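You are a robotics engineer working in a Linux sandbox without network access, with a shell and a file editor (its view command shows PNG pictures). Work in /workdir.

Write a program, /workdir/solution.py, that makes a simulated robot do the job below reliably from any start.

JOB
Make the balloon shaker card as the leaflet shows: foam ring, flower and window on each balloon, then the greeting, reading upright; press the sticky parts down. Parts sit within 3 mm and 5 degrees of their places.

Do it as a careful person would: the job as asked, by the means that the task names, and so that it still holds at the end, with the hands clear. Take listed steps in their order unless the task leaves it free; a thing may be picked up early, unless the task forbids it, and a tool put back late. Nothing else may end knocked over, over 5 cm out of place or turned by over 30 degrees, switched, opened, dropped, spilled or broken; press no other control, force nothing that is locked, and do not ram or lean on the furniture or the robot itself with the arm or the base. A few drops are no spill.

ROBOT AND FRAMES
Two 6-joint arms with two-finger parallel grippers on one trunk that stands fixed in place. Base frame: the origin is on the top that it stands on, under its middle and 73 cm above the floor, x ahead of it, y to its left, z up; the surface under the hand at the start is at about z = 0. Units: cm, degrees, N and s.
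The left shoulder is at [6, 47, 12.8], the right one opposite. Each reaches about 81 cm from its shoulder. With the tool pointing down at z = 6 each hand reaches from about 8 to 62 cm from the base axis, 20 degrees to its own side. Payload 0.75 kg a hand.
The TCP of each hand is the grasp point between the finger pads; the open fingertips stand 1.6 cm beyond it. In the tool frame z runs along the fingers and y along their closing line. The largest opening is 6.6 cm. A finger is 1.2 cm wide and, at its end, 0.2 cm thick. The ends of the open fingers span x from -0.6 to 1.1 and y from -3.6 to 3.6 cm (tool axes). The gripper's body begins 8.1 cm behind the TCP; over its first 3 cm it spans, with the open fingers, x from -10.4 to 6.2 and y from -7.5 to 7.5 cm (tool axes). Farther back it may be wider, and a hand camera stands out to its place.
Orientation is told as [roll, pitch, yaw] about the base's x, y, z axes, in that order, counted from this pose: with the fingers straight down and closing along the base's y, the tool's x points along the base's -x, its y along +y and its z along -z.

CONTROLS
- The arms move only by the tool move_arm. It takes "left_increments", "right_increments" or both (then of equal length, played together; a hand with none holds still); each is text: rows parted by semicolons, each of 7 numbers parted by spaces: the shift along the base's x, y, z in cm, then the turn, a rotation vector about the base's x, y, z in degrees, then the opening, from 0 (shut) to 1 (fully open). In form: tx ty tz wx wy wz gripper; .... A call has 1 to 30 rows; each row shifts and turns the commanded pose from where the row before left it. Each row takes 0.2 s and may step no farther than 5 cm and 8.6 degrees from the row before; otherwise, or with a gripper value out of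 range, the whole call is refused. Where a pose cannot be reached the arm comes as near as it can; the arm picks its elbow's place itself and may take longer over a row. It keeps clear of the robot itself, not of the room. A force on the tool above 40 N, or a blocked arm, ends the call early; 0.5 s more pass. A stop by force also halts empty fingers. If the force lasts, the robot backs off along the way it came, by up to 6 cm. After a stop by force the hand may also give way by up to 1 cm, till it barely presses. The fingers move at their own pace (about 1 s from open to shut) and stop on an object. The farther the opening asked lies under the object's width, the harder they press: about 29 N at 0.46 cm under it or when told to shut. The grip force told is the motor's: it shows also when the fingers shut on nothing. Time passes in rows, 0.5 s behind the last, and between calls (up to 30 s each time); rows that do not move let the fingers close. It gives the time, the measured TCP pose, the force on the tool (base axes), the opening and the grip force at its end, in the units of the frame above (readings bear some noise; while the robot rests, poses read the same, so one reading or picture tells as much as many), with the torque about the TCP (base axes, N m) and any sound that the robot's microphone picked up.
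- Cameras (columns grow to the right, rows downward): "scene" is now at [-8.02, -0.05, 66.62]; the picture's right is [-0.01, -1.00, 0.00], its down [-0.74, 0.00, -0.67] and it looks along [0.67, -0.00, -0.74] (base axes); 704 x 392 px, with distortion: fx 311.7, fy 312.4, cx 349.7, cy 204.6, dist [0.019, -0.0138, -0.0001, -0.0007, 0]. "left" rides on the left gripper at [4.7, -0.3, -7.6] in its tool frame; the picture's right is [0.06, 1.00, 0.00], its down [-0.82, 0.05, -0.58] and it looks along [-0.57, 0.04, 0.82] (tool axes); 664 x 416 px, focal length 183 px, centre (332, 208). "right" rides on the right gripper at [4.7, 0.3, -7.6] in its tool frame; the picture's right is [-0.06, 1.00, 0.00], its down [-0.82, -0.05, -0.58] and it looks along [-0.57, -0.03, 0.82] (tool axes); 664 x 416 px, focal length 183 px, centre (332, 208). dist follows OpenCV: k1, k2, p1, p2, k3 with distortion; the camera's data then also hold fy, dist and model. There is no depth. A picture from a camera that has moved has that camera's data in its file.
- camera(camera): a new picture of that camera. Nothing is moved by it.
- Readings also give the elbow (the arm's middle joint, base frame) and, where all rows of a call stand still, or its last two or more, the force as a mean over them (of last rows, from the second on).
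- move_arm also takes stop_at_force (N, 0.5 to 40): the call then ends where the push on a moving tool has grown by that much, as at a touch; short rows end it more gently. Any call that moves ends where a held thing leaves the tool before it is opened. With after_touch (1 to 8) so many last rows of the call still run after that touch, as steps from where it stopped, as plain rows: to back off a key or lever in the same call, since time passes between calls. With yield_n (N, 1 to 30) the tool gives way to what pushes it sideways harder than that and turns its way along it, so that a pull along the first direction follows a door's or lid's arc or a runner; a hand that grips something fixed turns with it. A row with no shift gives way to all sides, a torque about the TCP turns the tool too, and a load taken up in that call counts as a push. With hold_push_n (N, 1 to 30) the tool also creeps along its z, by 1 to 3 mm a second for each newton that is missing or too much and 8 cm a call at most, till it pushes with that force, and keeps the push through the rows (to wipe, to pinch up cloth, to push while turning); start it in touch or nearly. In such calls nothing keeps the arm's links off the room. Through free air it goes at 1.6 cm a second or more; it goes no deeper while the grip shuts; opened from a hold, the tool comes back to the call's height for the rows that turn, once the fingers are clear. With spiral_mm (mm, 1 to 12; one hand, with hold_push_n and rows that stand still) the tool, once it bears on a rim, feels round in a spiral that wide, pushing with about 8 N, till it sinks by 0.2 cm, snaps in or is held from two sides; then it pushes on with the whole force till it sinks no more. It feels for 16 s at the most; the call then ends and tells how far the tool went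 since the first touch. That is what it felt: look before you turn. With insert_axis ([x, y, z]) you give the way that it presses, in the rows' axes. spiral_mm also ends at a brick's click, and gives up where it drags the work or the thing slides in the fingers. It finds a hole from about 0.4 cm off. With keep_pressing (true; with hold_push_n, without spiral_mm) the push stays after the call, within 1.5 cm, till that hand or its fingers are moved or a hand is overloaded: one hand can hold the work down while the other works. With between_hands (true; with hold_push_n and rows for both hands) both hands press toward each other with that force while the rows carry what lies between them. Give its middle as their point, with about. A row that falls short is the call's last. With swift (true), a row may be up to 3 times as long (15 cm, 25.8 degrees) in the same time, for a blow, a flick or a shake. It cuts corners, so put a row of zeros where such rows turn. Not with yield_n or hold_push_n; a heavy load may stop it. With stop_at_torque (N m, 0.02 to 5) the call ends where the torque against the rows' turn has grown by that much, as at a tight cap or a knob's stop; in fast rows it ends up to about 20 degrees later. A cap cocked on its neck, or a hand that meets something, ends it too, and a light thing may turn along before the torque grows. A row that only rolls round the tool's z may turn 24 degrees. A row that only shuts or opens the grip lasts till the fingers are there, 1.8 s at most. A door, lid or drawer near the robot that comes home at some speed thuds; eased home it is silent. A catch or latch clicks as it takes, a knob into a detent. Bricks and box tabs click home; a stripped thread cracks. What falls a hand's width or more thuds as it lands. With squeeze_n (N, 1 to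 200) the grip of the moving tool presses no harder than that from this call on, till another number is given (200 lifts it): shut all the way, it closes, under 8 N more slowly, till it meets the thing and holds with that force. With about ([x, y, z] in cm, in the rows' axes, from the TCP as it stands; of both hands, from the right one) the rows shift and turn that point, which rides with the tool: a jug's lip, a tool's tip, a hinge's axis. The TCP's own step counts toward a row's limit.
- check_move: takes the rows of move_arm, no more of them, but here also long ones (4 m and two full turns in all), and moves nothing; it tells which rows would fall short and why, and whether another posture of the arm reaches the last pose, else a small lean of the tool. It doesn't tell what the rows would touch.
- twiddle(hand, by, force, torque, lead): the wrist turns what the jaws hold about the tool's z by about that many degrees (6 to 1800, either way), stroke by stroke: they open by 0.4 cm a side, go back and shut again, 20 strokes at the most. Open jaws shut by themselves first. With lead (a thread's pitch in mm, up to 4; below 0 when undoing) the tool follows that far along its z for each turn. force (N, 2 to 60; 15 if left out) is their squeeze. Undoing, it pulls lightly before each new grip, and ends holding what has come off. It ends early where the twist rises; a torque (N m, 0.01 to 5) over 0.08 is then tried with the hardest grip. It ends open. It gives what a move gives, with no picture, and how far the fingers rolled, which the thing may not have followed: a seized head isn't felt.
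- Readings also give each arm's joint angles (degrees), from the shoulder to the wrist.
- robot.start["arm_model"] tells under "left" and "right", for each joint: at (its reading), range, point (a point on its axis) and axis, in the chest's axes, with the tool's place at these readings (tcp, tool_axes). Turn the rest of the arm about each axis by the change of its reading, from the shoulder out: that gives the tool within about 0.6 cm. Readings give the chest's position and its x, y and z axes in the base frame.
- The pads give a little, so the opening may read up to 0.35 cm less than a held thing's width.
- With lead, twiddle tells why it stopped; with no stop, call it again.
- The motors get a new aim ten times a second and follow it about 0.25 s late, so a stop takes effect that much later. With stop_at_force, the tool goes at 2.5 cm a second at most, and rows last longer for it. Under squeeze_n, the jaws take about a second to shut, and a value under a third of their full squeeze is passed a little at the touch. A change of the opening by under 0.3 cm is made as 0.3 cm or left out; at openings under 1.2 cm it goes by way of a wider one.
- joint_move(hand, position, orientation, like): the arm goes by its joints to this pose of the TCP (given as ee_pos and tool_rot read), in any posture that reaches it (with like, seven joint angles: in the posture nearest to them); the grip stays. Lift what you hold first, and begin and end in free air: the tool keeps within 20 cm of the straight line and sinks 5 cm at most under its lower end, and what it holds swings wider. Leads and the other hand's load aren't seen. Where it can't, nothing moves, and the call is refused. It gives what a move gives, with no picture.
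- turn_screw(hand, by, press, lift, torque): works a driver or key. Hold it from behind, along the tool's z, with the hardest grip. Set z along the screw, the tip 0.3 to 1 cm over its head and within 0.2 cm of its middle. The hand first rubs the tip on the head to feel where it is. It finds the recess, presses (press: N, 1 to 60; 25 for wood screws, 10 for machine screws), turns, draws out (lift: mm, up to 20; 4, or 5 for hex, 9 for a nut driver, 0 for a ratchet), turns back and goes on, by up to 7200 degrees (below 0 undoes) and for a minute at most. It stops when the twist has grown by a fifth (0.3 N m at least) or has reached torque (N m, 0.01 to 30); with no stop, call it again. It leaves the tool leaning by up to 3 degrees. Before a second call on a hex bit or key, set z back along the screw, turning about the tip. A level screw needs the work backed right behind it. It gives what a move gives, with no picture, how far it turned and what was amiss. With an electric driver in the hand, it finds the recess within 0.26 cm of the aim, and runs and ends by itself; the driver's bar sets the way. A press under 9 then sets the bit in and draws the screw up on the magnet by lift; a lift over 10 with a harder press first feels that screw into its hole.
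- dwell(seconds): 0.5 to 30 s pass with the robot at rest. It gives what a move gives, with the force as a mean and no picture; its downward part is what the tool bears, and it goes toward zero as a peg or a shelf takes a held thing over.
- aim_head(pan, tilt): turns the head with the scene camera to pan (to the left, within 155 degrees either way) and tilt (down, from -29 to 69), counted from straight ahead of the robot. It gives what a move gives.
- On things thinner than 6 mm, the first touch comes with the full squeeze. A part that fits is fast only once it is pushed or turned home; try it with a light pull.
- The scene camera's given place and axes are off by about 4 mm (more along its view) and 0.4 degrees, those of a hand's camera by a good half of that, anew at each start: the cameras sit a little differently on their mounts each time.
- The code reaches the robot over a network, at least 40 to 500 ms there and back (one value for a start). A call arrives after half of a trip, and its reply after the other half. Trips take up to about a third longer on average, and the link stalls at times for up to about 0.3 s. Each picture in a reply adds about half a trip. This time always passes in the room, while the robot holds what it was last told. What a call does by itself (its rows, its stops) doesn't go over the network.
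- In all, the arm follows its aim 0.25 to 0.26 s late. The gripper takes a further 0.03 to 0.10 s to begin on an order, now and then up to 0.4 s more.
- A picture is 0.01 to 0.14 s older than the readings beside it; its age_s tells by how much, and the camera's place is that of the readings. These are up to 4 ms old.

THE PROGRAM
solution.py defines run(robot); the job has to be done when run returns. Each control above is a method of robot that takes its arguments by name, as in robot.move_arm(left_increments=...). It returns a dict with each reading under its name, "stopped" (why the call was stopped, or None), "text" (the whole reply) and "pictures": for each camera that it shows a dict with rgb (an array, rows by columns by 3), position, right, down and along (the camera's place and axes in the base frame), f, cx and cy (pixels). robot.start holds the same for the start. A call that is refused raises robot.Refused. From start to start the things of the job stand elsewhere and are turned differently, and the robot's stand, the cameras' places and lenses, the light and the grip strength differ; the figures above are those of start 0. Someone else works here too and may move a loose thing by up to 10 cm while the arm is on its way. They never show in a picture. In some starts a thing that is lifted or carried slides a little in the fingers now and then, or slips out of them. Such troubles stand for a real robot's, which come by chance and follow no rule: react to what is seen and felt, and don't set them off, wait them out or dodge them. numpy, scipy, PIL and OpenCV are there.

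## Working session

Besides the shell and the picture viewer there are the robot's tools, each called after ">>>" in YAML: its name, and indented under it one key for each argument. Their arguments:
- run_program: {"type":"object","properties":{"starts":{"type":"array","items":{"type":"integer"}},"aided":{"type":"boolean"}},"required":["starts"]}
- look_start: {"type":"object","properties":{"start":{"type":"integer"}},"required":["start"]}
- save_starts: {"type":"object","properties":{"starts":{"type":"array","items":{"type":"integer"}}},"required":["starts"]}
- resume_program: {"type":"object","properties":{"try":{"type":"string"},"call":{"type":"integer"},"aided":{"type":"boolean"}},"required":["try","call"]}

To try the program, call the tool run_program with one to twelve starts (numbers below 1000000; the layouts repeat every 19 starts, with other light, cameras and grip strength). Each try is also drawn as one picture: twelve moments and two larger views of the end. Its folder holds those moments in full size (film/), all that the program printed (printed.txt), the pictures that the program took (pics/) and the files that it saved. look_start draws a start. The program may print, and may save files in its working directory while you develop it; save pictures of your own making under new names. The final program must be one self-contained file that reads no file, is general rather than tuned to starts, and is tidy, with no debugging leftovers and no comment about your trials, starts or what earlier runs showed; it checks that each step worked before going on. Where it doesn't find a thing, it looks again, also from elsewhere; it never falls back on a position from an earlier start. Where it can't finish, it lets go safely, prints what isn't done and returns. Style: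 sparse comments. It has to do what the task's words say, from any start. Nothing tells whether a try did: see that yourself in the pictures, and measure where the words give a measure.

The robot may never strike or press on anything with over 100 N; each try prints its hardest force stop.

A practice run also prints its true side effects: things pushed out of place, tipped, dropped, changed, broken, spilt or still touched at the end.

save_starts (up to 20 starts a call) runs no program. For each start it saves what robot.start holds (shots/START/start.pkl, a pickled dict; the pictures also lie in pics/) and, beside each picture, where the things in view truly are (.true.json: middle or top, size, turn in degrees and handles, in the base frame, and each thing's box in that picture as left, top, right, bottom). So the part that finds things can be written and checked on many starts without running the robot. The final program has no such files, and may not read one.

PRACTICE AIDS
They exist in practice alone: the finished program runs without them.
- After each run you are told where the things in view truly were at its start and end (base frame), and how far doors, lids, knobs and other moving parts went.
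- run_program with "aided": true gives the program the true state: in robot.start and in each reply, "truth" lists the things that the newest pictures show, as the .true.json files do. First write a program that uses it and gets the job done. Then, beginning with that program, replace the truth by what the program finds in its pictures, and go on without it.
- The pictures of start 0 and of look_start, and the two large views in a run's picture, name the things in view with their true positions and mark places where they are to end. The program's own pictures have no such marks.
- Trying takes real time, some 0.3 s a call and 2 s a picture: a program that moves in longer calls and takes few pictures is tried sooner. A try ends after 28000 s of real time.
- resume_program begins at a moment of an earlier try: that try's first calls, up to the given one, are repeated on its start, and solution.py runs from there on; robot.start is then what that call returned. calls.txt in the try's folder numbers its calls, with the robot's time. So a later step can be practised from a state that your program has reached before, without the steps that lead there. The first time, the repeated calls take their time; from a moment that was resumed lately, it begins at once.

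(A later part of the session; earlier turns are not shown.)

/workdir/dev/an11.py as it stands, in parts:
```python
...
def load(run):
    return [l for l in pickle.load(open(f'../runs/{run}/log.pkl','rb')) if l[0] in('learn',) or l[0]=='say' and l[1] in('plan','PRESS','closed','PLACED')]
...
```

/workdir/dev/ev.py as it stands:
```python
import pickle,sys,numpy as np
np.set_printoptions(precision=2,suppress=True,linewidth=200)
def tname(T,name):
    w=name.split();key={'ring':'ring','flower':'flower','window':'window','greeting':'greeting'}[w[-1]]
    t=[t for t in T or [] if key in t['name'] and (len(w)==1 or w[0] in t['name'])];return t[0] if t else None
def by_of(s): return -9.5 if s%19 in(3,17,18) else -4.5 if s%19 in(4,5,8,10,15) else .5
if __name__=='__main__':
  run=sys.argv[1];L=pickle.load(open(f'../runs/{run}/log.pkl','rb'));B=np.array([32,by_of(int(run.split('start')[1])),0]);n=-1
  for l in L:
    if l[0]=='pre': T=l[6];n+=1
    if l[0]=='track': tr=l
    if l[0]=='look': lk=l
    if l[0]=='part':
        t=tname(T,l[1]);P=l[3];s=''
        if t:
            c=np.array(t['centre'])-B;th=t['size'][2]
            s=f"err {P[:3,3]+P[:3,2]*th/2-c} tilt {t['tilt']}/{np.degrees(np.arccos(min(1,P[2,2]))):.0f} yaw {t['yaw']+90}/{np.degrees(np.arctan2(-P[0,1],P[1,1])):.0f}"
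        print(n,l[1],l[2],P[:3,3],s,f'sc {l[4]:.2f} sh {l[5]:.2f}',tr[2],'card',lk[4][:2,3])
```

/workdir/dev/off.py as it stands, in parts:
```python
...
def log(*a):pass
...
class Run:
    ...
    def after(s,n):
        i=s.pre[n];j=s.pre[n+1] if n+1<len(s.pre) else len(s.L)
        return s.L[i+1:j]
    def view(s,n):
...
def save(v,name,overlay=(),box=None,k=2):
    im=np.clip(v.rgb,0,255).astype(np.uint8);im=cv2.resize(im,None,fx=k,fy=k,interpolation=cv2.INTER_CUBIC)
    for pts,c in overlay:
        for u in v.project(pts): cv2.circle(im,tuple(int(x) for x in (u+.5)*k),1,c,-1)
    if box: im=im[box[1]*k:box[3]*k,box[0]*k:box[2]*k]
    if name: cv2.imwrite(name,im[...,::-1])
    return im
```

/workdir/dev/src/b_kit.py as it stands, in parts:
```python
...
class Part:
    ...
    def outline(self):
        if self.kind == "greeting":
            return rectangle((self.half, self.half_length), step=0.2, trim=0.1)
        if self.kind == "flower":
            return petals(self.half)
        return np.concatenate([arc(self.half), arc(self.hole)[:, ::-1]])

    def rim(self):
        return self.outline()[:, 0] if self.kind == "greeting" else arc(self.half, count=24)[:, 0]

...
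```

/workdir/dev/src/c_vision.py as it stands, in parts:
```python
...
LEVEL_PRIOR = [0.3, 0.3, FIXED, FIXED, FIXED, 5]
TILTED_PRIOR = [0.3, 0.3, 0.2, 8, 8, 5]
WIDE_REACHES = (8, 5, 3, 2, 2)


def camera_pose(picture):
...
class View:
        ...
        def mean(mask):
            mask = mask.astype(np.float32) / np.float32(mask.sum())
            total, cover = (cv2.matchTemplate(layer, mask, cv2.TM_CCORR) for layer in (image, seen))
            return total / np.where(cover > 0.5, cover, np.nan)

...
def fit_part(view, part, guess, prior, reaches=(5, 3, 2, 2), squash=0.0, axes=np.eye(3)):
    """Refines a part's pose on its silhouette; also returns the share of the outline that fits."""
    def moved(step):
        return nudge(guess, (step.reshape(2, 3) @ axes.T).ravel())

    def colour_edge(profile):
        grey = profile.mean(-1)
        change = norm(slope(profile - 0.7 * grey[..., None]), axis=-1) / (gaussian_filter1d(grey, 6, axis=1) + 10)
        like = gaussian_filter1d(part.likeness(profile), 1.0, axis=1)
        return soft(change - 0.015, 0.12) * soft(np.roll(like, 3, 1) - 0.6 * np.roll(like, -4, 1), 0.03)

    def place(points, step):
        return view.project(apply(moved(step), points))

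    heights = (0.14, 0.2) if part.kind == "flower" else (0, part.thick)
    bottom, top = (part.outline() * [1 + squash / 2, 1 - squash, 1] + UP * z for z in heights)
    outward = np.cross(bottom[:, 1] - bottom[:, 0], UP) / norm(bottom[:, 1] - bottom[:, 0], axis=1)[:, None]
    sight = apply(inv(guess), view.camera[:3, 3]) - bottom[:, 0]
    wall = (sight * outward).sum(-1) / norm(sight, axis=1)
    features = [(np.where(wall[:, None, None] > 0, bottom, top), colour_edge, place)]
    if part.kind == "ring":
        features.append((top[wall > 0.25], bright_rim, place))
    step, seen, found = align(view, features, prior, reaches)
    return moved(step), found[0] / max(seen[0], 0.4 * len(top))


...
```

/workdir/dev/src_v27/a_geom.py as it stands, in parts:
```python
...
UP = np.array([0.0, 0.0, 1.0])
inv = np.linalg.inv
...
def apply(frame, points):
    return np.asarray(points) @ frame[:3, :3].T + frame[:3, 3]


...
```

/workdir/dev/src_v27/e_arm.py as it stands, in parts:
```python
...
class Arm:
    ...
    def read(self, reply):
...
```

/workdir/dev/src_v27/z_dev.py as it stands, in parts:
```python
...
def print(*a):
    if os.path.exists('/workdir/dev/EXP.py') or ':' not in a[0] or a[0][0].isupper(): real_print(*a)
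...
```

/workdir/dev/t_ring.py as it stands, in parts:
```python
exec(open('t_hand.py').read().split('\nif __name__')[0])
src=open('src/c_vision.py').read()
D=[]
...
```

>>> run_program:
  starts: [212,213,214,215,216,217,218,219,220,221,222,223]

```text
start 212: the program ran to its end; ended at 880 s after 405 calls; force stops 0; side effects: none; picture: runs/031_start212/film.png
truly, at the start (base frame, cm): large sticky foam ring middle [33.5, 5.5, 2.9], turned -90.0 degrees; gold flower charm middle [25.5, 21.0, 2.8], turned -90.0 degrees; pink balloon window middle [33.5, -33.0, 2.7], turned -90.0 degrees; medium sticky foam ring middle [25.5, -24.5, 2.9], turned -90.0 degrees; purple flower charm middle [33.5, -40.0, 2.8], turned -90.0 degrees; teal balloon window middle [33.5, 14.0, 2.7], turned -90.0 degrees; small sticky foam ring middle [25.5, 13.0, 2.9], turned -90.0 degrees; red flower charm middle [33.5, 21.0, 2.8], turned -90.0 degrees; orange balloon window middle [33.5, -24.5, 2.7], turned -90.0 degrees; blue greeting strip middle [25.5, -35.7, 2.8], turned -90.0 degrees; yellow t-shirt middle [33.5, 41.6, 2.8], its own corners (two of the hem, then the upper outer ends) [[39.8, 39.8, 0.2], [36.9, 48.5, 0.2], [33.9, 51.2, 0.1], [37.9, 33.4, 0.1]], the middle of its top edge [23.5, 43.7, 0.2], 21% lying open; printed balloon card middle [29.2, -9.5, 1.8], turned -90.0 degrees; shaker card board middle [32.0, -9.5, 1.4], turned -90.0 degrees; die sandwich leaflet middle [60.8, 78.6, 13.3], turned -90.0 degrees
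truly, at the end (base frame, cm): large sticky foam ring middle [31.2, -4.2, 2.1], turned -92.0 degrees; gold flower charm middle [31.2, -4.2, 2.0], turned -90.0 degrees; pink balloon window middle [31.2, -4.2, 2.4], turned -86.0 degrees; medium sticky foam ring middle [32.1, -10.2, 2.1], turned -90.0 degrees; purple flower charm middle [32.1, -10.2, 2.0], turned -90.0 degrees; teal balloon window middle [32.2, -10.3, 2.4], turned -91.0 degrees; small sticky foam ring middle [30.7, -15.2, 2.1], turned -89.0 degrees; red flower charm middle [30.8, -15.3, 2.0], turned -92.0 degrees; orange balloon window middle [30.7, -15.4, 2.4], turned -89.0 degrees; blue greeting strip middle [24.9, -9.5, 2.0], turned -90.0 degrees; yellow t-shirt middle [33.5, 41.6, 2.8], its own corners (two of the hem, then the upper outer ends) [[39.8, 39.8, 0.2], [36.9, 48.5, 0.2], [33.9, 51.2, 0.1], [37.9, 33.4, 0.1]], the middle of its top edge [23.5, 43.7, 0.2], 21% lying open; printed balloon card middle [29.2, -9.5, 1.8], turned -90.0 degrees; shaker card board middle [32.0, -9.5, 1.4], turned -90.0 degrees
The card is finished.

start 213: the program ran to its end; ended at 957 s after 412 calls; force stops 0; side effects: none; picture: runs/031_start213/film.png
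truly, at the start (base frame, cm): large sticky foam ring middle [33.5, 10.5, 2.9], turned -90.0 degrees; gold flower charm middle [25.5, 26.0, 2.8], turned -90.0 degrees; pink balloon window middle [33.5, -28.0, 2.7], turned -90.0 degrees; medium sticky foam ring middle [25.5, -19.5, 2.9], turned -90.0 degrees; purple flower charm middle [33.5, -35.0, 2.8], turned -90.0 degrees; teal balloon window middle [33.5, 19.0, 2.7], turned -90.0 degrees; small sticky foam ring middle [25.5, 18.0, 2.9], turned -90.0 degrees; red flower charm middle [33.5, 26.0, 2.8], turned -90.0 degrees; orange balloon window middle [33.5, -19.5, 2.7], turned -90.0 degrees; blue greeting strip middle [25.5, -30.7, 2.8], turned -90.0 degrees; printed balloon card middle [29.2, -4.5, 1.8], turned -90.0 degrees; shaker card board middle [32.0, -4.5, 1.4], turned -90.0 degrees; shaker card leaflet middle [57.6, -2.0, 13.3], turned -94.0 degrees
truly, at the end (base frame, cm): large sticky foam ring middle [31.1, 0.9, 2.1], turned -96.0 degrees; gold flower charm middle [31.2, 0.9, 2.0], turned -91.0 degrees; pink balloon window middle [31.2, 0.8, 2.4], turned -89.0 degrees; medium sticky foam ring middle [32.1, -5.3, 2.1], turned -90.0 degrees; purple flower charm middle [32.0, -5.3, 2.0], turned -90.0 degrees; teal balloon window middle [32.1, -5.3, 2.4], turned -91.0 degrees; small sticky foam ring middle [30.6, -10.4, 2.1], turned -90.0 degrees; red flower charm middle [30.7, -10.4, 2.0], turned -90.0 degrees; orange balloon window middle [30.7, -10.3, 2.4], turned -89.0 degrees; blue greeting strip middle [24.8, -4.5, 2.0], turned -90.0 degrees; yellow t-shirt middle [33.5, 46.6, 2.8], its own corners (two of the hem, then the upper outer ends) [[39.8, 44.8, 0.2], [36.9, 53.5, 0.2], [33.9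, 56.2, 0.1], [37.9, 38.4, 0.1]], the middle of its top edge [23.5, 48.7, 0.2], 21% lying open; printed balloon card middle [29.2, -4.5, 1.8], turned -90.0 degrees; shaker card board middle [32.0, -4.5, 1.4], turned -90.0 degrees
The card is finished.

start 214: the program ran to its end; ended at 1117 s after 467 calls; force stops 0; side effects: none; picture: runs/031_start214/film.png
truly, at the start (base frame, cm): large sticky foam ring middle [33.5, 10.5, 2.9], turned -90.0 degrees; gold flower charm middle [25.5, 26.0, 2.8], turned -90.0 degrees; pink balloon window middle [33.5, -28.0, 2.7], turned -90.0 degrees; medium sticky foam ring middle [25.5, -19.5, 2.9], turned -90.0 degrees; purple flower charm middle [33.5, -35.0, 2.8], turned -90.0 degrees; teal balloon window middle [33.5, 19.0, 2.7], turned -90.0 degrees; small sticky foam ring middle [25.5, 18.0, 2.9], turned -90.0 degrees; red flower charm middle [33.5, 26.0, 2.8], turned -90.0 degrees; orange balloon window middle [33.5, -19.5, 2.7], turned -90.0 degrees; blue greeting strip middle [25.5, -30.7, 2.8], turned -90.0 degrees; printed balloon card middle [29.2, -4.5, 1.8], turned -90.0 degrees; shaker card board middle [32.0, -4.5, 1.4], turned -90.0 degrees; shaker card leaflet middle [59.9, -2.3, 13.3], turned -94.0 degrees; yellow t-shirt middle [33.5, 46.6, 2.8], its own corners (two of the hem, then the upper outer ends) [[39.8, 44.8, 0.2], [36.9, 53.5, 0.2], [33.9, 56.2, 0.1], [37.9, 38.4, 0.1]], the middle of its top edge [23.5, 48.7, 0.2], 21% lying open
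truly, at the end (base frame, cm): large sticky foam ring middle [31.2, 0.8, 2.1], turned -90.0 degrees; gold flower charm middle [31.2, 0.9, 2.0], turned -90.0 degrees; pink balloon window middle [31.2, 0.8, 2.4], turned -86.0 degrees; medium sticky foam ring middle [32.1, -5.3, 2.1], turned -90.0 degrees; purple flower charm middle [32.1, -5.2, 2.0], turned -90.0 degrees; teal balloon window middle [32.1, -5.2, 2.4], turned -94.0 degrees; small sticky foam ring middle [30.6, -10.3, 2.1], turned -91.0 degrees; red flower charm middle [30.7, -10.5, 2.0], turned -90.0 degrees; orange balloon window middle [30.7, -10.4, 2.4], turned -135.0 degrees; blue greeting strip middle [24.8, -4.5, 2.0], turned -90.0 degrees; yellow t-shirt middle [33.5, 46.6, 2.8], its own corners (two of the hem, then the upper outer ends) [[39.8, 44.8, 0.2], [36.9, 53.5, 0.2], [33.9, 56.2, 0.1], [37.9, 38.4, 0.1]], the middle of its top edge [23.5, 48.7, 0.2], 21% lying open; printed balloon card middle [29.2, -4.5, 1.8], turned -90.0 degrees; shaker card board middle [32.0, -4.5, 1.4], turned -90.0 degrees
The card is finished.

start 215: the program ran to its end; ended at 1021 s after 417 calls; force stops 0; side effects: none; picture: runs/031_start215/film.png
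truly, at the start (base frame, cm): large sticky foam ring middle [33.5, 15.5, 2.9], turned -90.0 degrees; gold flower charm middle [25.5, 31.0, 2.8], turned -90.0 degrees; pink balloon window middle [33.5, -23.0, 2.7], turned -90.0 degrees; medium sticky foam ring middle [25.5, -14.5, 2.9], turned -90.0 degrees; purple flower charm middle [33.5, -30.0, 2.8], turned -90.0 degrees; teal balloon window middle [33.5, 24.0, 2.7], turned -90.0 degrees; small sticky foam ring middle [25.5, 23.0, 2.9], turned -90.0 degrees; red flower charm middle [33.5, 31.0, 2.8], turned -90.0 degrees; orange balloon window middle [33.5, -14.5, 2.7], turned -90.0 degrees; blue greeting strip middle [25.5, -25.7, 2.8], turned -90.0 degrees; printed balloon card middle [29.2, 0.5, 1.8], turned -90.0 degrees; shaker card board middle [32.0, 0.5, 1.4], turned -90.0 degrees; shaker card leaflet middle [60.3, -2.6, 13.3], turned -92.0 degrees; yellow t-shirt middle [33.5, 51.6, 2.8], its own corners (two of the hem, then the upper outer ends) [[39.8, 49.8, 0.2], [36.9, 58.5, 0.2], [33.9, 61.2, 0.1], [37.9, 43.4, 0.1]], the middle of its top edge [23.5, 53.7, 0.2], 21% lying open
truly, at the end (base frame, cm): large sticky foam ring middle [31.1, 5.7, 2.1], turned -90.0 degrees; gold flower charm middle [31.1, 5.9, 2.0], turned -90.0 degrees; pink balloon window middle [31.1, 5.8, 2.4], turned -90.0 degrees; medium sticky foam ring middle [32.0, -0.3, 2.1], turned -88.0 degrees; purple flower charm middle [32.1, -0.3, 2.0], turned -89.0 degrees; teal balloon window middle [32.1, -0.3, 2.4], turned -91.0 degrees; red flower charm middle [30.7, -5.4, 2.0], turned -91.0 degrees; orange balloon window middle [30.7, -5.3, 2.4], turned -89.0 degrees; blue greeting strip middle [24.8, 0.5, 2.0], turned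 -90.0 degrees; yellow t-shirt middle [33.5, 51.6, 2.8], its own corners (two of the hem, then the upper outer ends) [[39.8, 49.8, 0.2], [36.9, 58.5, 0.2], [33.9, 61.2, 0.1], [37.9, 43.4, 0.1]], the middle of its top edge [23.5, 53.7, 0.2], 21% lying open
The card is finished.

start 216: the program ran to its end; ended at 1035 s after 442 calls; force stops 0; side effects: none; picture: runs/031_start216/film.png
truly, at the start (base frame, cm): large sticky foam ring middle [33.5, 15.5, 2.9], turned -90.0 degrees; gold flower charm middle [25.5, 31.0, 2.8], turned -90.0 degrees; pink balloon window middle [33.5, -23.0, 2.7], turned -90.0 degrees; medium sticky foam ring middle [25.5, -14.5, 2.9], turned -90.0 degrees; purple flower charm middle [33.5, -30.0, 2.8], turned -90.0 degrees; teal balloon window middle [33.5, 24.0, 2.7], turned -90.0 degrees; small sticky foam ring middle [25.5, 23.0, 2.9], turned -90.0 degrees; red flower charm middle [33.5, 31.0, 2.8], turned -90.0 degrees; orange balloon window middle [33.5, -14.5, 2.7], turned -90.0 degrees; blue greeting strip middle [25.5, -25.7, 2.8], turned -90.0 degrees; printed balloon card middle [29.2, 0.5, 1.8], turned -90.0 degrees; shaker card board middle [32.0, 0.5, 1.4], turned -90.0 degrees; shaker card leaflet middle [59.3, 6.3, 13.3], turned -91.0 degrees
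truly, at the end (base frame, cm): large sticky foam ring middle [31.2, 5.8, 2.1], turned -94.0 degrees; gold flower charm middle [31.2, 5.9, 2.0], turned -90.0 degrees; pink balloon window middle [31.2, 5.8, 2.4], turned -89.0 degrees; medium sticky foam ring middle [32.0, -0.3, 2.1], turned -90.0 degrees; purple flower charm middle [32.1, -0.3, 2.0], turned -90.0 degrees; teal balloon window middle [32.1, -0.3, 2.4], turned -91.0 degrees; red flower charm middle [30.7, -5.3, 2.0], turned -91.0 degrees; orange balloon window middle [30.7, -5.4, 2.4], turned -89.0 degrees; blue greeting strip middle [24.8, 0.4, 2.0], turned -91.0 degrees; yellow t-shirt middle [33.5, 51.6, 2.8], its own corners (two of the hem, then the upper outer ends) [[39.8, 49.8, 0.2], [36.9, 58.5, 0.2], [33.9, 61.2, 0.1], [37.9, 43.4, 0.1]], the middle of its top edge [23.5, 53.7, 0.2], 21% lying open
The card is finished.

start 217: the program ran to its end; ended at 938 s after 442 calls; force stops 0; side effects: none; picture: runs/031_start217/film.png
truly, at the start (base frame, cm): large sticky foam ring middle [33.5, 10.5, 2.9], turned -90.0 degrees; gold flower charm middle [25.5, 26.0, 2.8], turned -90.0 degrees; pink balloon window middle [33.5, -28.0, 2.7], turned -90.0 degrees; medium sticky foam ring middle [25.5, -19.5, 2.9], turned -90.0 degrees; purple flower charm middle [33.5, -35.0, 2.8], turned -90.0 degrees; teal balloon window middle [33.5, 19.0, 2.7], turned -90.0 degrees; small sticky foam ring middle [25.5, 18.0, 2.9], turned -90.0 degrees; red flower charm middle [33.5, 26.0, 2.8], turned -90.0 degrees; orange balloon window middle [33.5, -19.5, 2.7], turned -90.0 degrees; blue greeting strip middle [25.5, -30.7, 2.8], turned -90.0 degrees; printed balloon card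 middle [29.2, -4.5, 1.8], turned -90.0 degrees; shaker card board middle [32.0, -4.5, 1.4], turned -90.0 degrees; shaker card leaflet middle [59.0, -6.6, 13.3], turned -97.0 degrees
truly, at the end (base frame, cm): large sticky foam ring middle [31.1, 0.8, 2.1], turned -91.0 degrees; gold flower charm middle [31.2, 0.9, 2.0], turned -90.0 degrees; pink balloon window middle [31.2, 0.8, 2.4], turned -89.0 degrees; medium sticky foam ring middle [32.1, -5.2, 2.1], turned -90.0 degrees; purple flower charm middle [32.1, -5.2, 2.0], turned -90.0 degrees; teal balloon window middle [32.1, -5.2, 2.4], turned -90.0 degrees; small sticky foam ring middle [30.7, -10.4, 2.1], turned -90.0 degrees; red flower charm middle [30.7, -10.4, 2.0], turned -90.0 degrees; orange balloon window middle [30.6, -10.3, 2.4], turned -89.0 degrees; blue greeting strip middle [24.8, -4.5, 2.0], turned -90.0 degrees; yellow t-shirt middle [33.5, 46.6, 2.8], its own corners (two of the hem, then the upper outer ends) [[39.8, 44.8, 0.2], [36.9, 53.5, 0.2], [33.9, 56.2, 0.1], [37.9, 38.4, 0.1]], the middle of its top edge [23.5, 48.7, 0.2], 21% lying open; printed balloon card middle [29.2, -4.5, 1.8], turned -90.0 degrees; shaker card board middle [32.0, -4.5, 1.4], turned -90.0 degrees
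The card is finished.

start 218: the program ran to its end; ended at 926 s after 426 calls; force stops 0; side effects: none; picture: runs/031_start218/film.png
truly, at the start (base frame, cm): large sticky foam ring middle [33.5, 15.5, 2.9], turned -90.0 degrees; gold flower charm middle [25.5, 31.0, 2.8], turned -90.0 degrees; pink balloon window middle [33.5, -23.0, 2.7], turned -90.0 degrees; medium sticky foam ring middle [25.5, -14.5, 2.9], turned -90.0 degrees; purple flower charm middle [33.5, -30.0, 2.8], turned -90.0 degrees; teal balloon window middle [33.5, 24.0, 2.7], turned -90.0 degrees; small sticky foam ring middle [25.5, 23.0, 2.9], turned -90.0 degrees; red flower charm middle [33.5, 31.0, 2.8], turned -90.0 degrees; orange balloon window middle [33.5, -14.5, 2.7], turned -90.0 degrees; blue greeting strip middle [25.5, -25.7, 2.8], turned -90.0 degrees; printed balloon card middle [29.2, 0.5, 1.8], turned -90.0 degrees; shaker card board middle [32.0, 0.5, 1.4], turned -90.0 degrees; shaker card leaflet middle [59.8, 0.5, 13.3], turned -85.0 degrees
truly, at the end (base frame, cm): large sticky foam ring middle [31.3, 5.7, 2.1], turned -90.0 degrees; gold flower charm middle [31.1, 5.9, 2.0], turned -89.0 degrees; pink balloon window middle [31.2, 5.8, 2.4], turned -89.0 degrees; medium sticky foam ring middle [32.1, -0.2, 2.1], turned -90.0 degrees; purple flower charm middle [32.1, -0.2, 2.0], turned -90.0 degrees; teal balloon window middle [32.2, -0.3, 2.4], turned -91.0 degrees; small sticky foam ring middle [30.7, -5.4, 2.1], turned -90.0 degrees; red flower charm middle [30.7, -5.4, 2.0], turned -91.0 degrees; orange balloon window middle [30.6, -5.4, 2.4], turned -89.0 degrees; blue greeting strip middle [24.8, 0.3, 2.0], turned -90.0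 degrees; yellow t-shirt middle [33.5, 51.6, 2.8], its own corners (two of the hem, then the upper outer ends) [[39.8, 49.8, 0.2], [36.9, 58.5, 0.2], [33.9, 61.2, 0.1], [37.9, 43.4, 0.1]], the middle of its top edge [23.5, 53.7, 0.2], 21% lying open
The card is finished.

start 219: the program ran to its end; ended at 968 s after 408 calls; force stops 0; side effects: none; picture: runs/031_start219/film.png
truly, at the start (base frame, cm): large sticky foam ring middle [33.5, 10.5, 2.9], turned -90.0 degrees; gold flower charm middle [25.5, 26.0, 2.8], turned -90.0 degrees; pink balloon window middle [33.5, -28.0, 2.7], turned -90.0 degrees; medium sticky foam ring middle [25.5, -19.5, 2.9], turned -90.0 degrees; purple flower charm middle [33.5, -35.0, 2.8], turned -90.0 degrees; teal balloon window middle [33.5, 19.0, 2.7], turned -90.0 degrees; small sticky foam ring middle [25.5, 18.0, 2.9], turned -90.0 degrees; red flower charm middle [33.5, 26.0, 2.8], turned -90.0 degrees; orange balloon window middle [33.5, -19.5, 2.7], turned -90.0 degrees; blue greeting strip middle [25.5, -30.7, 2.8], turned -90.0 degrees; printed balloon card middle [29.2, -4.5, 1.8], turned -90.0 degrees; shaker card board middle [32.0, -4.5, 1.4], turned -90.0 degrees; shaker card leaflet middle [60.1, 2.3, 13.3], turned -93.0 degrees; yellow t-shirt middle [33.5, 46.6, 2.8], its own corners (two of the hem, then the upper outer ends) [[39.8, 44.8, 0.2], [36.9, 53.5, 0.2], [33.9, 56.2, 0.1], [37.9, 38.4, 0.1]], the middle of its top edge [23.5, 48.7, 0.2], 21% lying open
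truly, at the end (base frame, cm): large sticky foam ring middle [31.3, 0.8, 2.1], turned -90.0 degrees; gold flower charm middle [31.2, 0.9, 2.0], turned -90.0 degrees; pink balloon window middle [31.2, 0.8, 2.4], turned -89.0 degrees; medium sticky foam ring middle [32.2, -5.2, 2.1], turned -90.0 degrees; purple flower charm middle [32.1, -5.3, 2.0], turned -90.0 degrees; teal balloon window middle [32.1, -5.2, 2.4], turned -91.0 degrees; small sticky foam ring middle [30.7, -10.3, 2.1], turned -91.0 degrees; red flower charm middle [30.7, -10.3, 2.0], turned -89.0 degrees; orange balloon window middle [30.7, -10.3, 2.4], turned -89.0 degrees; blue greeting strip middle [24.9, -4.5, 2.0], turned -90.0 degrees; yellow t-shirt middle [33.5, 46.6, 2.8], its own corners (two of the hem, then the upper outer ends) [[39.8, 44.8, 0.2], [36.9, 53.5, 0.2], [33.9, 56.2, 0.1], [37.9, 38.4, 0.1]], the middle of its top edge [23.5, 48.7, 0.2], 21% lying open; printed balloon card middle [29.2, -4.5, 1.8], turned -90.0 degrees; shaker card board middle [32.0, -4.5, 1.4], turned -90.0 degrees
The card is finished.

start 220: the program ran to its end; ended at 967 s after 448 calls; force stops 0; side effects: none; picture: runs/031_start220/film.png
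truly, at the start (base frame, cm): large sticky foam ring middle [33.5, 15.5, 2.9], turned -90.0 degrees; gold flower charm middle [25.5, 31.0, 2.8], turned -90.0 degrees; pink balloon window middle [33.5, -23.0, 2.7], turned -90.0 degrees; medium sticky foam ring middle [25.5, -14.5, 2.9], turned -90.0 degrees; purple flower charm middle [33.5, -30.0, 2.8], turned -90.0 degrees; teal balloon window middle [33.5, 24.0, 2.7], turned -90.0 degrees; small sticky foam ring middle [25.5, 23.0, 2.9], turned -90.0 degrees; red flower charm middle [33.5, 31.0, 2.8], turned -90.0 degrees; orange balloon window middle [33.5, -14.5, 2.7], turned -90.0 degrees; blue greeting strip middle [25.5, -25.7, 2.8], turned -90.0 degrees; printed balloon card middle [29.2, 0.5, 1.8], turned -90.0 degrees; shaker card board middle [32.0, 0.5, 1.4], turned -90.0 degrees; shaker card leaflet middle [59.3, -5.4, 13.3], turned -95.0 degrees
truly, at the end (base frame, cm): large sticky foam ring middle [31.2, 5.8, 2.1], turned -90.0 degrees; gold flower charm middle [31.2, 5.9, 2.0], turned -90.0 degrees; pink balloon window middle [31.2, 5.8, 2.4], turned -89.0 degrees; medium sticky foam ring middle [32.1, -0.1, 2.1], turned -90.0 degrees; purple flower charm middle [32.1, -0.2, 2.0], turned -89.0 degrees; teal balloon window middle [32.1, -0.1, 2.4], turned -91.0 degrees; red flower charm middle [30.7, -5.3, 2.0], turned -91.0 degrees; orange balloon window middle [30.6, -5.2, 2.4], turned -89.0 degrees; blue greeting strip middle [24.8, 0.4, 2.0], turned -90.0 degrees; yellow t-shirt middle [33.5, 51.6, 2.8], its own corners (two of the hem, then the upper outer ends) [[39.8, 49.8, 0.2], [36.9, 58.5, 0.2], [33.9, 61.2, 0.1], [37.9, 43.4, 0.1]], the middle of its top edge [23.5, 53.7, 0.2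], 21% lying open
The card is finished.

start 221: the program ran to its end; ended at 889 s after 423 calls; force stops 0; side effects: none; picture: runs/031_start221/film.png
truly, at the start (base frame, cm): large sticky foam ring middle [33.5, 15.5, 2.9], turned -90.0 degrees; gold flower charm middle [25.5, 31.0, 2.8], turned -90.0 degrees; pink balloon window middle [33.5, -23.0, 2.7], turned -90.0 degrees; medium sticky foam ring middle [25.5, -14.5, 2.9], turned -90.0 degrees; purple flower charm middle [33.5, -30.0, 2.8], turned -90.0 degrees; teal balloon window middle [33.5, 24.0, 2.7], turned -90.0 degrees; small sticky foam ring middle [25.5, 23.0, 2.9], turned -90.0 degrees; red flower charm middle [33.5, 31.0, 2.8], turned -90.0 degrees; orange balloon window middle [33.5, -14.5, 2.7], turned -90.0 degrees; blue greeting strip middle [25.5, -25.7, 2.8], turned -90.0 degrees; printed balloon card middle [29.2, 0.5, 1.8], turned -90.0 degrees; shaker card board middle [32.0, 0.5, 1.4], turned -90.0 degrees; shaker card leaflet middle [59.0, -10.2, 13.3], turned -85.0 degrees
truly, at the end (base frame, cm): large sticky foam ring middle [31.3, 6.0, 2.1], turned -90.0 degrees; gold flower charm middle [31.2, 6.0, 2.0], turned -91.0 degrees; pink balloon window middle [31.2, 5.9, 2.4], turned -90.0 degrees; medium sticky foam ring middle [32.1, -0.1, 2.1], turned -88.0 degrees; purple flower charm middle [32.1, -0.2, 2.0], turned -89.0 degrees; teal balloon window middle [32.1, -0.2, 2.4], turned -90.0 degrees; small sticky foam ring middle [30.6, -5.3, 2.1], turned -90.0 degrees; red flower charm middle [30.6, -5.2, 2.0], turned -94.0 degrees; orange balloon window middle [30.7, -5.3, 2.4], turned -90.0 degrees; blue greeting strip middle [24.8,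 0.6, 2.0], turned -90.0 degrees; yellow t-shirt middle [33.5, 51.6, 2.8], its own corners (two of the hem, then the upper outer ends) [[39.8, 49.8, 0.2], [36.9, 58.5, 0.2], [33.9, 61.2, 0.1], [37.9, 43.4, 0.1]], the middle of its top edge [23.5, 53.7, 0.2], 21% lying open; shaker card leaflet middle [59.0, -10.2, 13.3], turned -85.0 degrees
The card is finished.

start 222: the program ran to its end; ended at 1095 s after 454 calls; force stops 0; side effects: none; picture: runs/031_start222/film.png
truly, at the start (base frame, cm): large sticky foam ring middle [33.5, 15.5, 2.9], turned -90.0 degrees; gold flower charm middle [25.5, 31.0, 2.8], turned -90.0 degrees; pink balloon window middle [33.5, -23.0, 2.7], turned -90.0 degrees; medium sticky foam ring middle [25.5, -14.5, 2.9], turned -90.0 degrees; purple flower charm middle [33.5, -30.0, 2.8], turned -90.0 degrees; teal balloon window middle [33.5, 24.0, 2.7], turned -90.0 degrees; small sticky foam ring middle [25.5, 23.0, 2.9], turned -90.0 degrees; red flower charm middle [33.5, 31.0, 2.8], turned -90.0 degrees; orange balloon window middle [33.5, -14.5, 2.7], turned -90.0 degrees; blue greeting strip middle [25.5, -25.7, 2.8], turned -90.0 degrees; printed balloon card middle [29.2, 0.5, 1.8], turned -90.0 degrees; shaker card board middle [32.0, 0.5, 1.4], turned -90.0 degrees; shaker card leaflet middle [56.4, 3.8, 13.3], turned -88.0 degrees
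truly, at the end (base frame, cm): large sticky foam ring middle [31.2, 5.9, 2.1], turned -92.0 degrees; gold flower charm middle [31.2, 6.0, 2.0], turned -90.0 degrees; pink balloon window middle [31.2, 5.7, 2.4], turned -90.0 degrees; medium sticky foam ring middle [32.1, -0.2, 2.1], turned -90.0 degrees; purple flower charm middle [32.2, -0.2, 2.0], turned -90.0 degrees; teal balloon window middle [32.2, -0.3, 2.4], turned -91.0 degrees; small sticky foam ring middle [30.7, -5.3, 2.1], turned -90.0 degrees; red flower charm middle [30.8, -5.4, 2.0], turned -91.0 degrees; orange balloon window middle [30.7, -5.2, 2.4], turned -89.0 degrees; blue greeting strip middle [24.8, 0.4, 2.0], turned -90.0 degrees; yellow t-shirt middle [33.5, 51.6, 2.8], its own corners (two of the hem, then the upper outer ends) [[39.8, 49.8, 0.2], [36.9, 58.5, 0.2], [33.9, 61.2, 0.1], [37.9, 43.4, 0.1]], the middle of its top edge [23.5, 53.7, 0.2], 21% lying open
The card is finished.

start 223: the program ran to its end; ended at 940 s after 451 calls; force stops 0; side effects: none; picture: runs/031_start223/film.png
truly, at the start (base frame, cm): large sticky foam ring middle [33.5, 15.5, 2.9], turned -90.0 degrees; gold flower charm middle [25.5, 31.0, 2.8], turned -90.0 degrees; pink balloon window middle [33.5, -23.0, 2.7], turned -90.0 degrees; medium sticky foam ring middle [25.5, -14.5, 2.9], turned -90.0 degrees; purple flower charm middle [33.5, -30.0, 2.8], turned -90.0 degrees; teal balloon window middle [33.5, 24.0, 2.7], turned -90.0 degrees; small sticky foam ring middle [25.5, 23.0, 2.9], turned -90.0 degrees; red flower charm middle [33.5, 31.0, 2.8], turned -90.0 degrees; orange balloon window middle [33.5, -14.5, 2.7], turned -90.0 degrees; blue greeting strip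 middle [25.5, -25.7, 2.8], turned -90.0 degrees; printed balloon card middle [29.2, 0.5, 1.8], turned -90.0 degrees; shaker card board middle [32.0, 0.5, 1.4], turned -90.0 degrees; shaker card leaflet middle [59.6, -2.1, 13.3], turned -89.0 degrees
truly, at the end (base frame, cm): large sticky foam ring middle [31.2, 5.9, 2.1], turned -92.0 degrees; gold flower charm middle [31.2, 6.0, 2.0], turned -90.0 degrees; pink balloon window middle [31.2, 5.8, 2.4], turned -86.0 degrees; medium sticky foam ring middle [32.1, -0.2, 2.1], turned -90.0 degrees; purple flower charm middle [32.1, -0.1, 2.0], turned -90.0 degrees; teal balloon window middle [32.1, -0.1, 2.4], turned -91.0 degrees; red flower charm middle [30.7, -5.1, 2.0], turned -90.0 degrees; orange balloon window middle [30.7, -5.2, 2.4], turned -89.0 degrees; blue greeting strip middle [24.8, 0.5, 2.0], turned -90.0 degrees; yellow t-shirt middle [33.5, 51.6, 2.8], its own corners (two of the hem, then the upper outer ends) [[39.8, 49.8, 0.2], [36.9, 58.5, 0.2], [33.9, 61.2, 0.1], [37.9, 43.4, 0.1]], the middle of its top edge [23.5, 53.7, 0.2], 21% lying open
The card is finished.
```

```bash
cd /workdir; for r in runs/031*; do echo $r $(grep -c PLACED $r/say.txt) $(grep -h "DONE" $r/say.txt | awk '{printf "%.2f ", $NF*0.3}'); grep -h "TROUBLE\|card offset\|search" $r/say.txt | cut -c1-150; done; grep -h PRESS runs/031*/say.txt | awk '{print $NF}' | sort -n | sed -n '1p;2p;84p;167p;168p'; cat runs/031_start214/printed.txt | cut -c1-100
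```

```text
runs/031_start212 10 0.04 0.05 0.10 0.07 0.04 0.14 0.06 0.06 0.04 0.17
runs/031_start213 10 0.13 0.10 0.13 0.09 0.06 0.09 0.04 0.07 0.04 0.17
runs/031_start214 10 0.04 0.09 0.07 0.06 0.07 0.20 0.04 0.05 0.06 0.13
TROUBLE pink window it has slipped from the fingers
== search pink window 251
search pink window [  1.49 -23.36   5.96] 0.95 [  1.48 -23.41   2.72]
TROUBLE orange window it has slipped from the fingers
== search orange window 369
search orange window [  1.56 -14.98   5.88] 0.96 [  3.53 -15.96   2.43]
runs/031_start215 10 0.06 0.09 0.07 0.14 0.10 0.05 0.05 0.07 0.02 0.16
runs/031_start216 10 0.03 0.13 0.12 0.03 0.04 0.05 0.02 0.06 0.04 0.14
runs/031_start217 10 0.08 0.03 0.04 0.13 0.07 0.10 0.03 0.01 0.07 0.09
TROUBLE purple flower it has slipped from the fingers
== search purple flower 193
search purple flower [  1.71 -30.47   4.07] 1.00 [  1.6  -30.49   2.6 ]
runs/031_start218 10 0.11 0.03 0.06 0.13 0.06 0.07 0.04 0.16 0.06 0.15
runs/031_start219 10 0.05 0.07 0.02 0.08 0.04 0.05 0.05 0.04 0.04 0.15
runs/031_start220 10 0.01 0.07 0.09 0.10 0.07 0.10 0.07 0.04 0.05 0.06
TROUBLE large ring it has slipped from the fingers
== search large ring 23
search large ring [ 1.55 15.07  5.79] 0.67 [ 1.55 14.97  2.72]
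runs/031_start221 10 0.06 0.08 0.12 0.12 0.10 0.17 0.05 0.05 0.07 0.23
runs/031_start222 10 0.04 0.04 0.07 0.20 0.07 0.12 0.17 0.11 0.09 0.16
TROUBLE large ring it has slipped from the fingers
== search large ring 22
search large ring [ 1.68 15.11  3.99] 0.69 [ 1.64 15.08  2.72]
TROUBLE large ring the fingers have missed it
== search large ring 35
search large ring [ 1.64 15.08  2.72] 0.73 [ 1.48 15.07  2.6 ]
runs/031_start223 10 0.07 0.01 0.03 0.14 0.10 0.11 0.04 0.03 0.04 0.20
TROUBLE pink window it has slipped from the fingers
== search pink window 246
search pink window [ 0.44 -9.13  6.14] 0.99 [  1.05 -14.67   2.72]
13.90
14.43
20.10
24.97
25.14
The card is finished.
```

View /workdir/runs/031_start214/film.png

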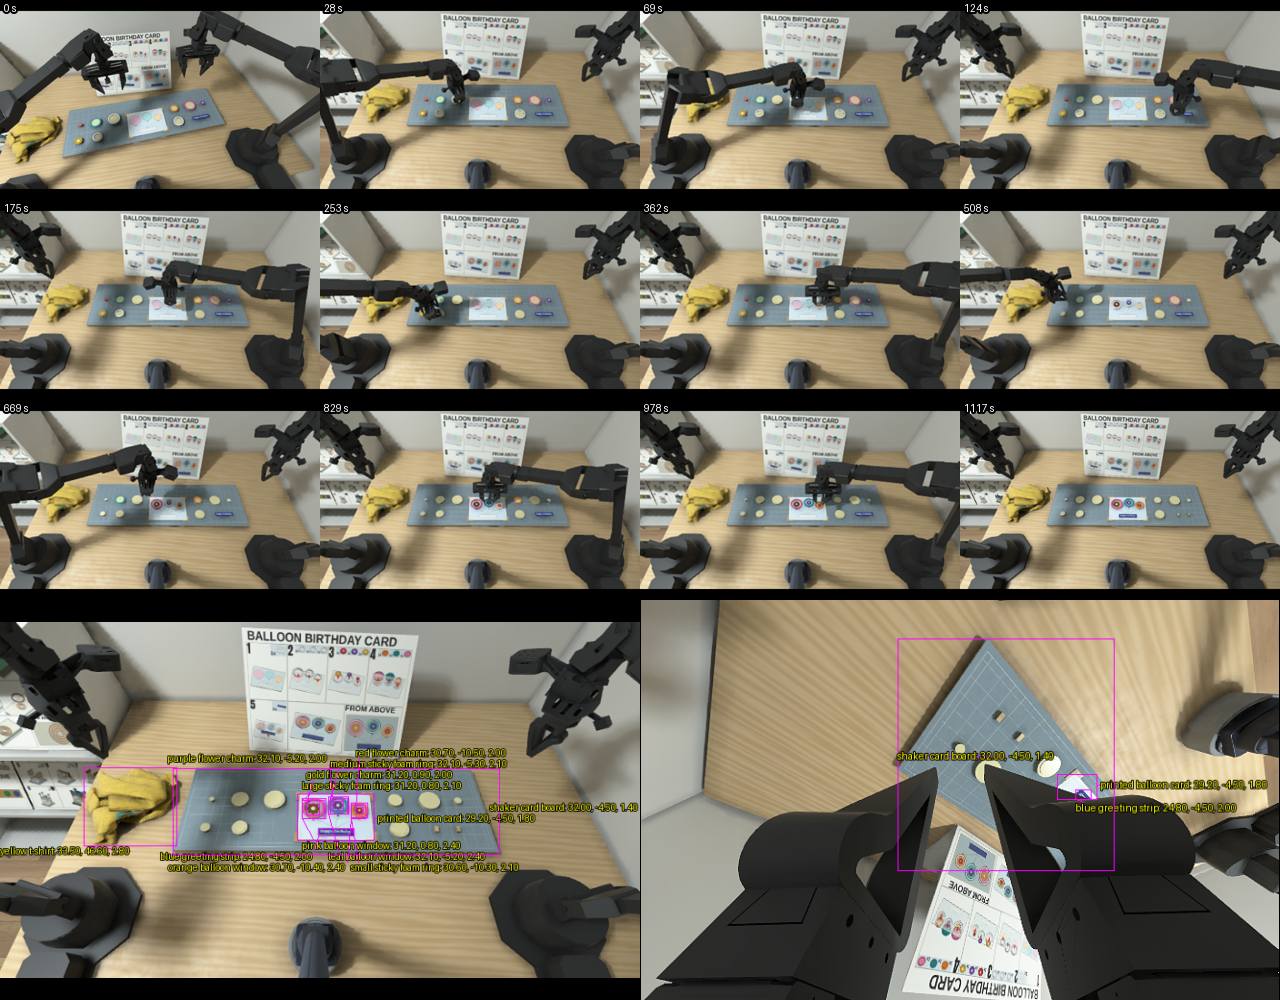

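```bash
cd /workdir/dev; grep -A24 "== search large ring 22" ../runs/031_start222/say.txt | cut -c1-130; cat > t8.py <<'EOF'
from off import *
for run in sorted(glob.glob('../runs/031*')):
    L=pickle.load(open(run+'/log.pkl','rb'));out=[]
    for l in L:
        if l[0]=='look': card=l[4]
        if l[0]=='part' and l[1]=='greeting' and abs(l[3][1,3])<3: 
            d=(inv(card)@l[3])[:2,3]-[-4.4,0];out.append('%s(%.2f,%.2f)%.1f'%(l[2][0],*d,l[5]))
    print(run[-3:],*out[-6:],'card',card[:2,3])
EOF
python3 t8.py
```

```text
== search large ring 22
search large ring [ 1.68 15.11  3.99] 0.69 [ 1.64 15.08  2.72]
== mount large ring 26
plan large ring left -67.50 0.00 0.01 [0.   0.   0.15] 6.60 0.00 1
  settle [ 0.   -0.05  0.   -0.09  0.03  0.07] 1.07
  settle [ 0.07 -0.13  0.   -0.24 -0.22 -0.24] -0.02
  settle [-0.02  0.   -0.    0.13 -0.07 -0.13] 0.00
closed 4.79
TROUBLE large ring the fingers have missed it
== search large ring 35
search large ring [ 1.64 15.08  2.72] 0.73 [ 1.48 15.07  2.6 ]
== mount large ring 39
plan large ring left -67.50 0.00 0.01 [0.   0.   0.15] 6.60 0.00 1
  settle [ 0.08 -0.09 -0.    0.38 -0.31 -0.04] 0.74
  settle [ 0.09 -0.04  0.    0.46 -0.35 -0.05] -0.06
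closed 5.29
  settle [ 0.02  0.02  0.   -0.06 -0.15 -0.06] 0.46
  settle [ 0.03  0.01  0.   -0.15 -0.08 -0.07] -0.09
  settle [ 0.01 -0.01  0.    0.03 -0.11  0.04] 0.23
  settle [ 0.03 -0.07  0.   -0.11 -0.12  0.13] -0.04
down [ 0.   -0.05  0.02 -0.1  -0.2   0.13]
PLACED large ring 0.01 0.00
== press large ring 57
  settle [ 0.04 -0.05  0.   -0.05  0.11 -0.01] 1.43
  settle [ 0.02 -0.06  0.   -0.27  0.25 -0.03] 0.25
212 h(0.07,-0.05)0.9 h(0.05,-0.02)0.9 l(0.04,0.01)0.9 l(0.16,-0.03)0.6 l(0.16,-0.03)0.7 l(0.17,-0.02)0.8 card [-2.82 -0.02]
213 h(-0.19,-0.02)0.8 h(0.02,0.02)0.9 l(0.01,0.03)0.9 l(0.17,0.02)0.5 l(0.17,-0.02)0.7 l(0.17,-0.03)0.7 card [-2.85 -0.03]
214 h(0.07,-0.01)0.8 h(-0.01,0.01)0.9 l(-0.04,0.02)0.6 l(0.11,0.01)0.6 l(0.11,-0.04)0.7 l(0.10,-0.08)0.6 card [-2.85  0.01]
215 h(0.03,-0.08)0.8 h(0.02,0.03)0.8 l(0.01,0.03)0.9 l(0.15,-0.01)0.6 l(0.16,-0.01)0.8 l(0.16,-0.00)0.8 card [-2.85 -0.03]
216 h(0.10,-0.06)0.9 h(0.01,-0.04)0.9 l(0.01,-0.05)0.7 l(0.08,-0.09)0.5 l(0.13,-0.09)0.7 l(0.11,-0.09)0.7 card [-2.85 -0.04]
217 h(-0.08,0.00)0.9 h(-0.01,0.08)0.9 l(-0.01,0.08)1.0 l(0.01,0.05)0.7 l(0.07,0.06)0.8 l(0.07,0.06)0.8 card [-2.84 -0.03]
218 h(0.05,0.12)0.9 h(-0.02,-0.10)0.9 l(-0.02,-0.10)0.9 l(0.01,-0.13)0.8 l(0.05,-0.14)0.7 l(0.04,-0.14)0.7 card [-2.85 -0.02]
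219 h(0.00,0.11)0.9 h(0.03,-0.00)0.9 l(0.02,-0.00)1.0 l(0.14,0.01)0.6 l(0.15,0.02)0.8 l(0.15,0.01)0.8 card [-2.79  0.  ]
220 h(0.05,0.12)0.9 h(-0.03,-0.04)0.9 l(-0.02,-0.03)0.9 l(0.04,-0.05)0.7 l(0.01,-0.06)0.7 l(0.01,-0.06)0.8 card [-2.84 -0.  ]
221 h(0.00,-0.01)0.8 h(0.05,0.09)0.8 l(0.03,0.04)0.9 l(0.20,0.00)0.6 l(0.20,0.00)0.7 l(0.20,0.10)0.7 card [-2.86  0.01]
222 h(0.06,-0.03)0.9 h(0.01,-0.05)0.9 l(0.00,-0.05)1.0 l(0.13,-0.09)0.5 l(0.13,-0.08)0.8 l(0.13,-0.09)0.8 card [-2.78  0.02]
223 h(0.01,0.14)0.9 h(0.06,0.01)0.9 l(0.05,0.01)0.9 l(0.20,0.00)0.6 l(0.20,0.02)0.8 l(0.20,0.02)0.7 card [-2.86  0.01]
```

```bash
cd /workdir/dev; cat > t9.py <<'EOF'
from off import *
R=Run('031_start222');k=0
for i,l in enumerate(R.L):
    if l[0]=='say' and l[1]=='closed' and k<2:
        k+=1
        for m in R.L[i-14:i+12]:
            if m[0]=='move': print(m[3]['clock'],m[3]['left_gripper_width'],m[3]['left_finger_force'],m[3]['stopped'])
            if m[0]=='say' and 'settle' not in m[1]: print(m[1:])
R=Run('031_start223');ims=[]
for n in (len(R.pre)-4,len(R.pre)-1):
    v,b=R.view(n);P=[l for l in R.after(n) if l[0]=='part'][-1][3];p=R.P['greeting']
    ims.append(save(v,None,[(apply(P,p.rim()[::3]),(255,0,0)),(apply(P,p.rim()[::3]+UP*.3),(0,255,0))],box=(222,60,442,260),k=3))
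cv2.imwrite('/tmp/a.png',np.hstack(ims)[...,::-1])
EOF
python3 t9.py
```

```text
21.4 6.6 0.0 None
25.0 6.6 0.0 None
27.7 6.6 0.1 None
30.1 5.34 1.7 None
('closed', 5.34)
32.5 5.32 0.1 stopped in row 6 (left hand): the held thing left the tool; the commanded pose is now the measured one
('TROUBLE', 'large ring', 'it has slipped from the fingers')
37.6 5.32 0.0 None
41.0 5.32 0.1 None
43.2 6.02 0.0 None
46.7 6.02 0.0 None
58.0 6.6 0.0 None
61.8 6.6 0.1 None
64.5 6.6 0.1 None
67.2 4.79 14.6 stopped in row 2 (left hand): the held thing left the tool; the commanded pose is now the measured one
('closed', 4.79)
('TROUBLE', 'large ring', 'the fingers have missed it')
68.5 5.59 0.0 None
72.2 5.45 0.1 None
('== search large ring 35',)
73.7 6.6 0.1 None
('search', 'large ring', array([ 1.64, 15.08,  2.72]), np.float64(0.7291666666666666), array([ 1.48, 15.07,  2.6 ]))
76.4 6.6 0.1 None
```

View /tmp/a.png

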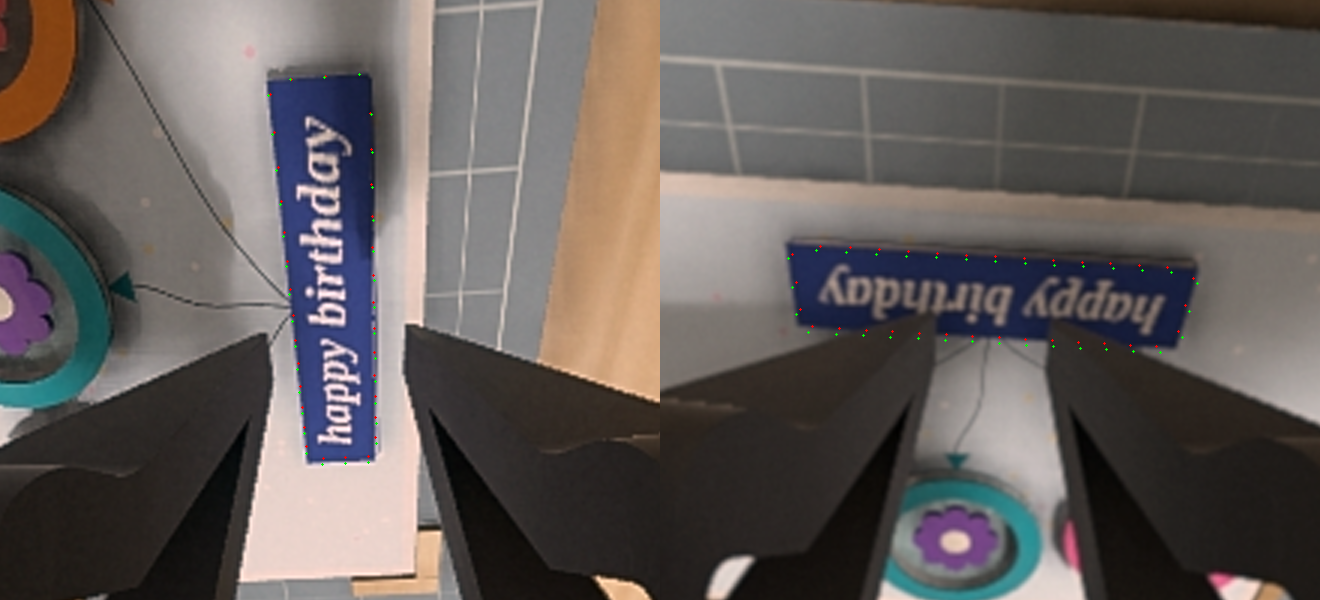

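```bash
cd /workdir/dev; ls EXP.py DROP.txt 2>&1 | cut -c1-60; python3 - <<'EOF'
s=open('src/c_vision.py').read()
a='''    heights = (0.14, 0.2) if part.kind == "flower" else (0, part.thick)
    bottom, top = (part.outline() * [1 + squash / 2, 1 - squash, 1] + UP * z for z in heights)
'''
b='''    layer = COLOURED_LAYER.get(part.kind, (0, part.thick))
    bottom, top = (part.outline() * [1 + squash / 2, 1 - squash, 1] + UP * z for z in layer)
'''
if a in s:
    s=s.replace(a,b).replace('''WIDE_REACHES = (8, 5, 3, 2, 2)
''','''WIDE_REACHES = (8, 5, 3, 2, 2)
COLOURED_LAYER = {"flower": (0.14, 0.2), "greeting": (0.22, 0.3)}  # heights over the underside
''')
    open('src/c_vision.py','w').write(s)
EOF
grep -n COLOURED src/*.py | cut -c1-140
cat > t10.py <<'EOF'
from off import *
res={}
for run in sorted(glob.glob('../runs/031*'))[::2]:
    R=Run(run[8:]);N=len(R.pre)
    vs=[(R.view(n),[l for l in R.after(n) if l[0]=='part'][-1][3]) for n in (N-4,N-2,N-1)]
    p=R.P['greeting']
    for layer in ((0,.3),(.15,.3),(.22,.3),(.3,.3),(.2,.24)):
        COLOURED_LAYER['greeting']=layer
        row=[]
        for (v,b),P in vs:
            F,sh=fit_part(v,p,P,LEVEL_PRIOR);row+=[*((inv(b.card)@F)[:2,3]-[-4.4,0]),sh]
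        res.setdefault(layer,[]).append(row)
for k,v in res.items():
    v=np.array(v);print(k,'mean',v.mean(0),'press-side',(v[:,6:8]-v[:,:2]).mean(0),(v[:,6:8]-v[:,:2]).std(0))
EOF
python3 t10.py
```

```text
ls: cannot access 'EXP.py': No such file or directory
ls: cannot access 'DROP.txt': No such file or directory
src/c_vision.py:9:COLOURED_LAYER = {"flower": (0.14, 0.2), "greeting": (0.22, 0.3)}  # heights over the underside
src/c_vision.py:194:    layer = COLOURED_LAYER.get(part.kind, (0, part.thick))
(0, 0.3) mean [-0.   -0.03  0.85  0.1  -0.07  0.74  0.09 -0.08  0.74] press-side [ 0.1  -0.05] [0.04 0.02]
(0.15, 0.3) mean [-0.   -0.04  0.85  0.06 -0.07  0.83  0.05 -0.08  0.82] press-side [ 0.05 -0.04] [0.03 0.02]
(0.22, 0.3) mean [-0.   -0.04  0.86  0.04 -0.07  0.89  0.03 -0.08  0.86] press-side [ 0.04 -0.04] [0.03 0.02]
(0.3, 0.3) mean [-0.   -0.04  0.85  0.02 -0.07  0.91  0.01 -0.08  0.88] press-side [ 0.02 -0.04] [0.02 0.02]
(0.2, 0.24) mean [-0.   -0.04  0.94  0.05 -0.07  0.91  0.04 -0.07  0.91] press-side [ 0.04 -0.03] [0.02 0.01]
```

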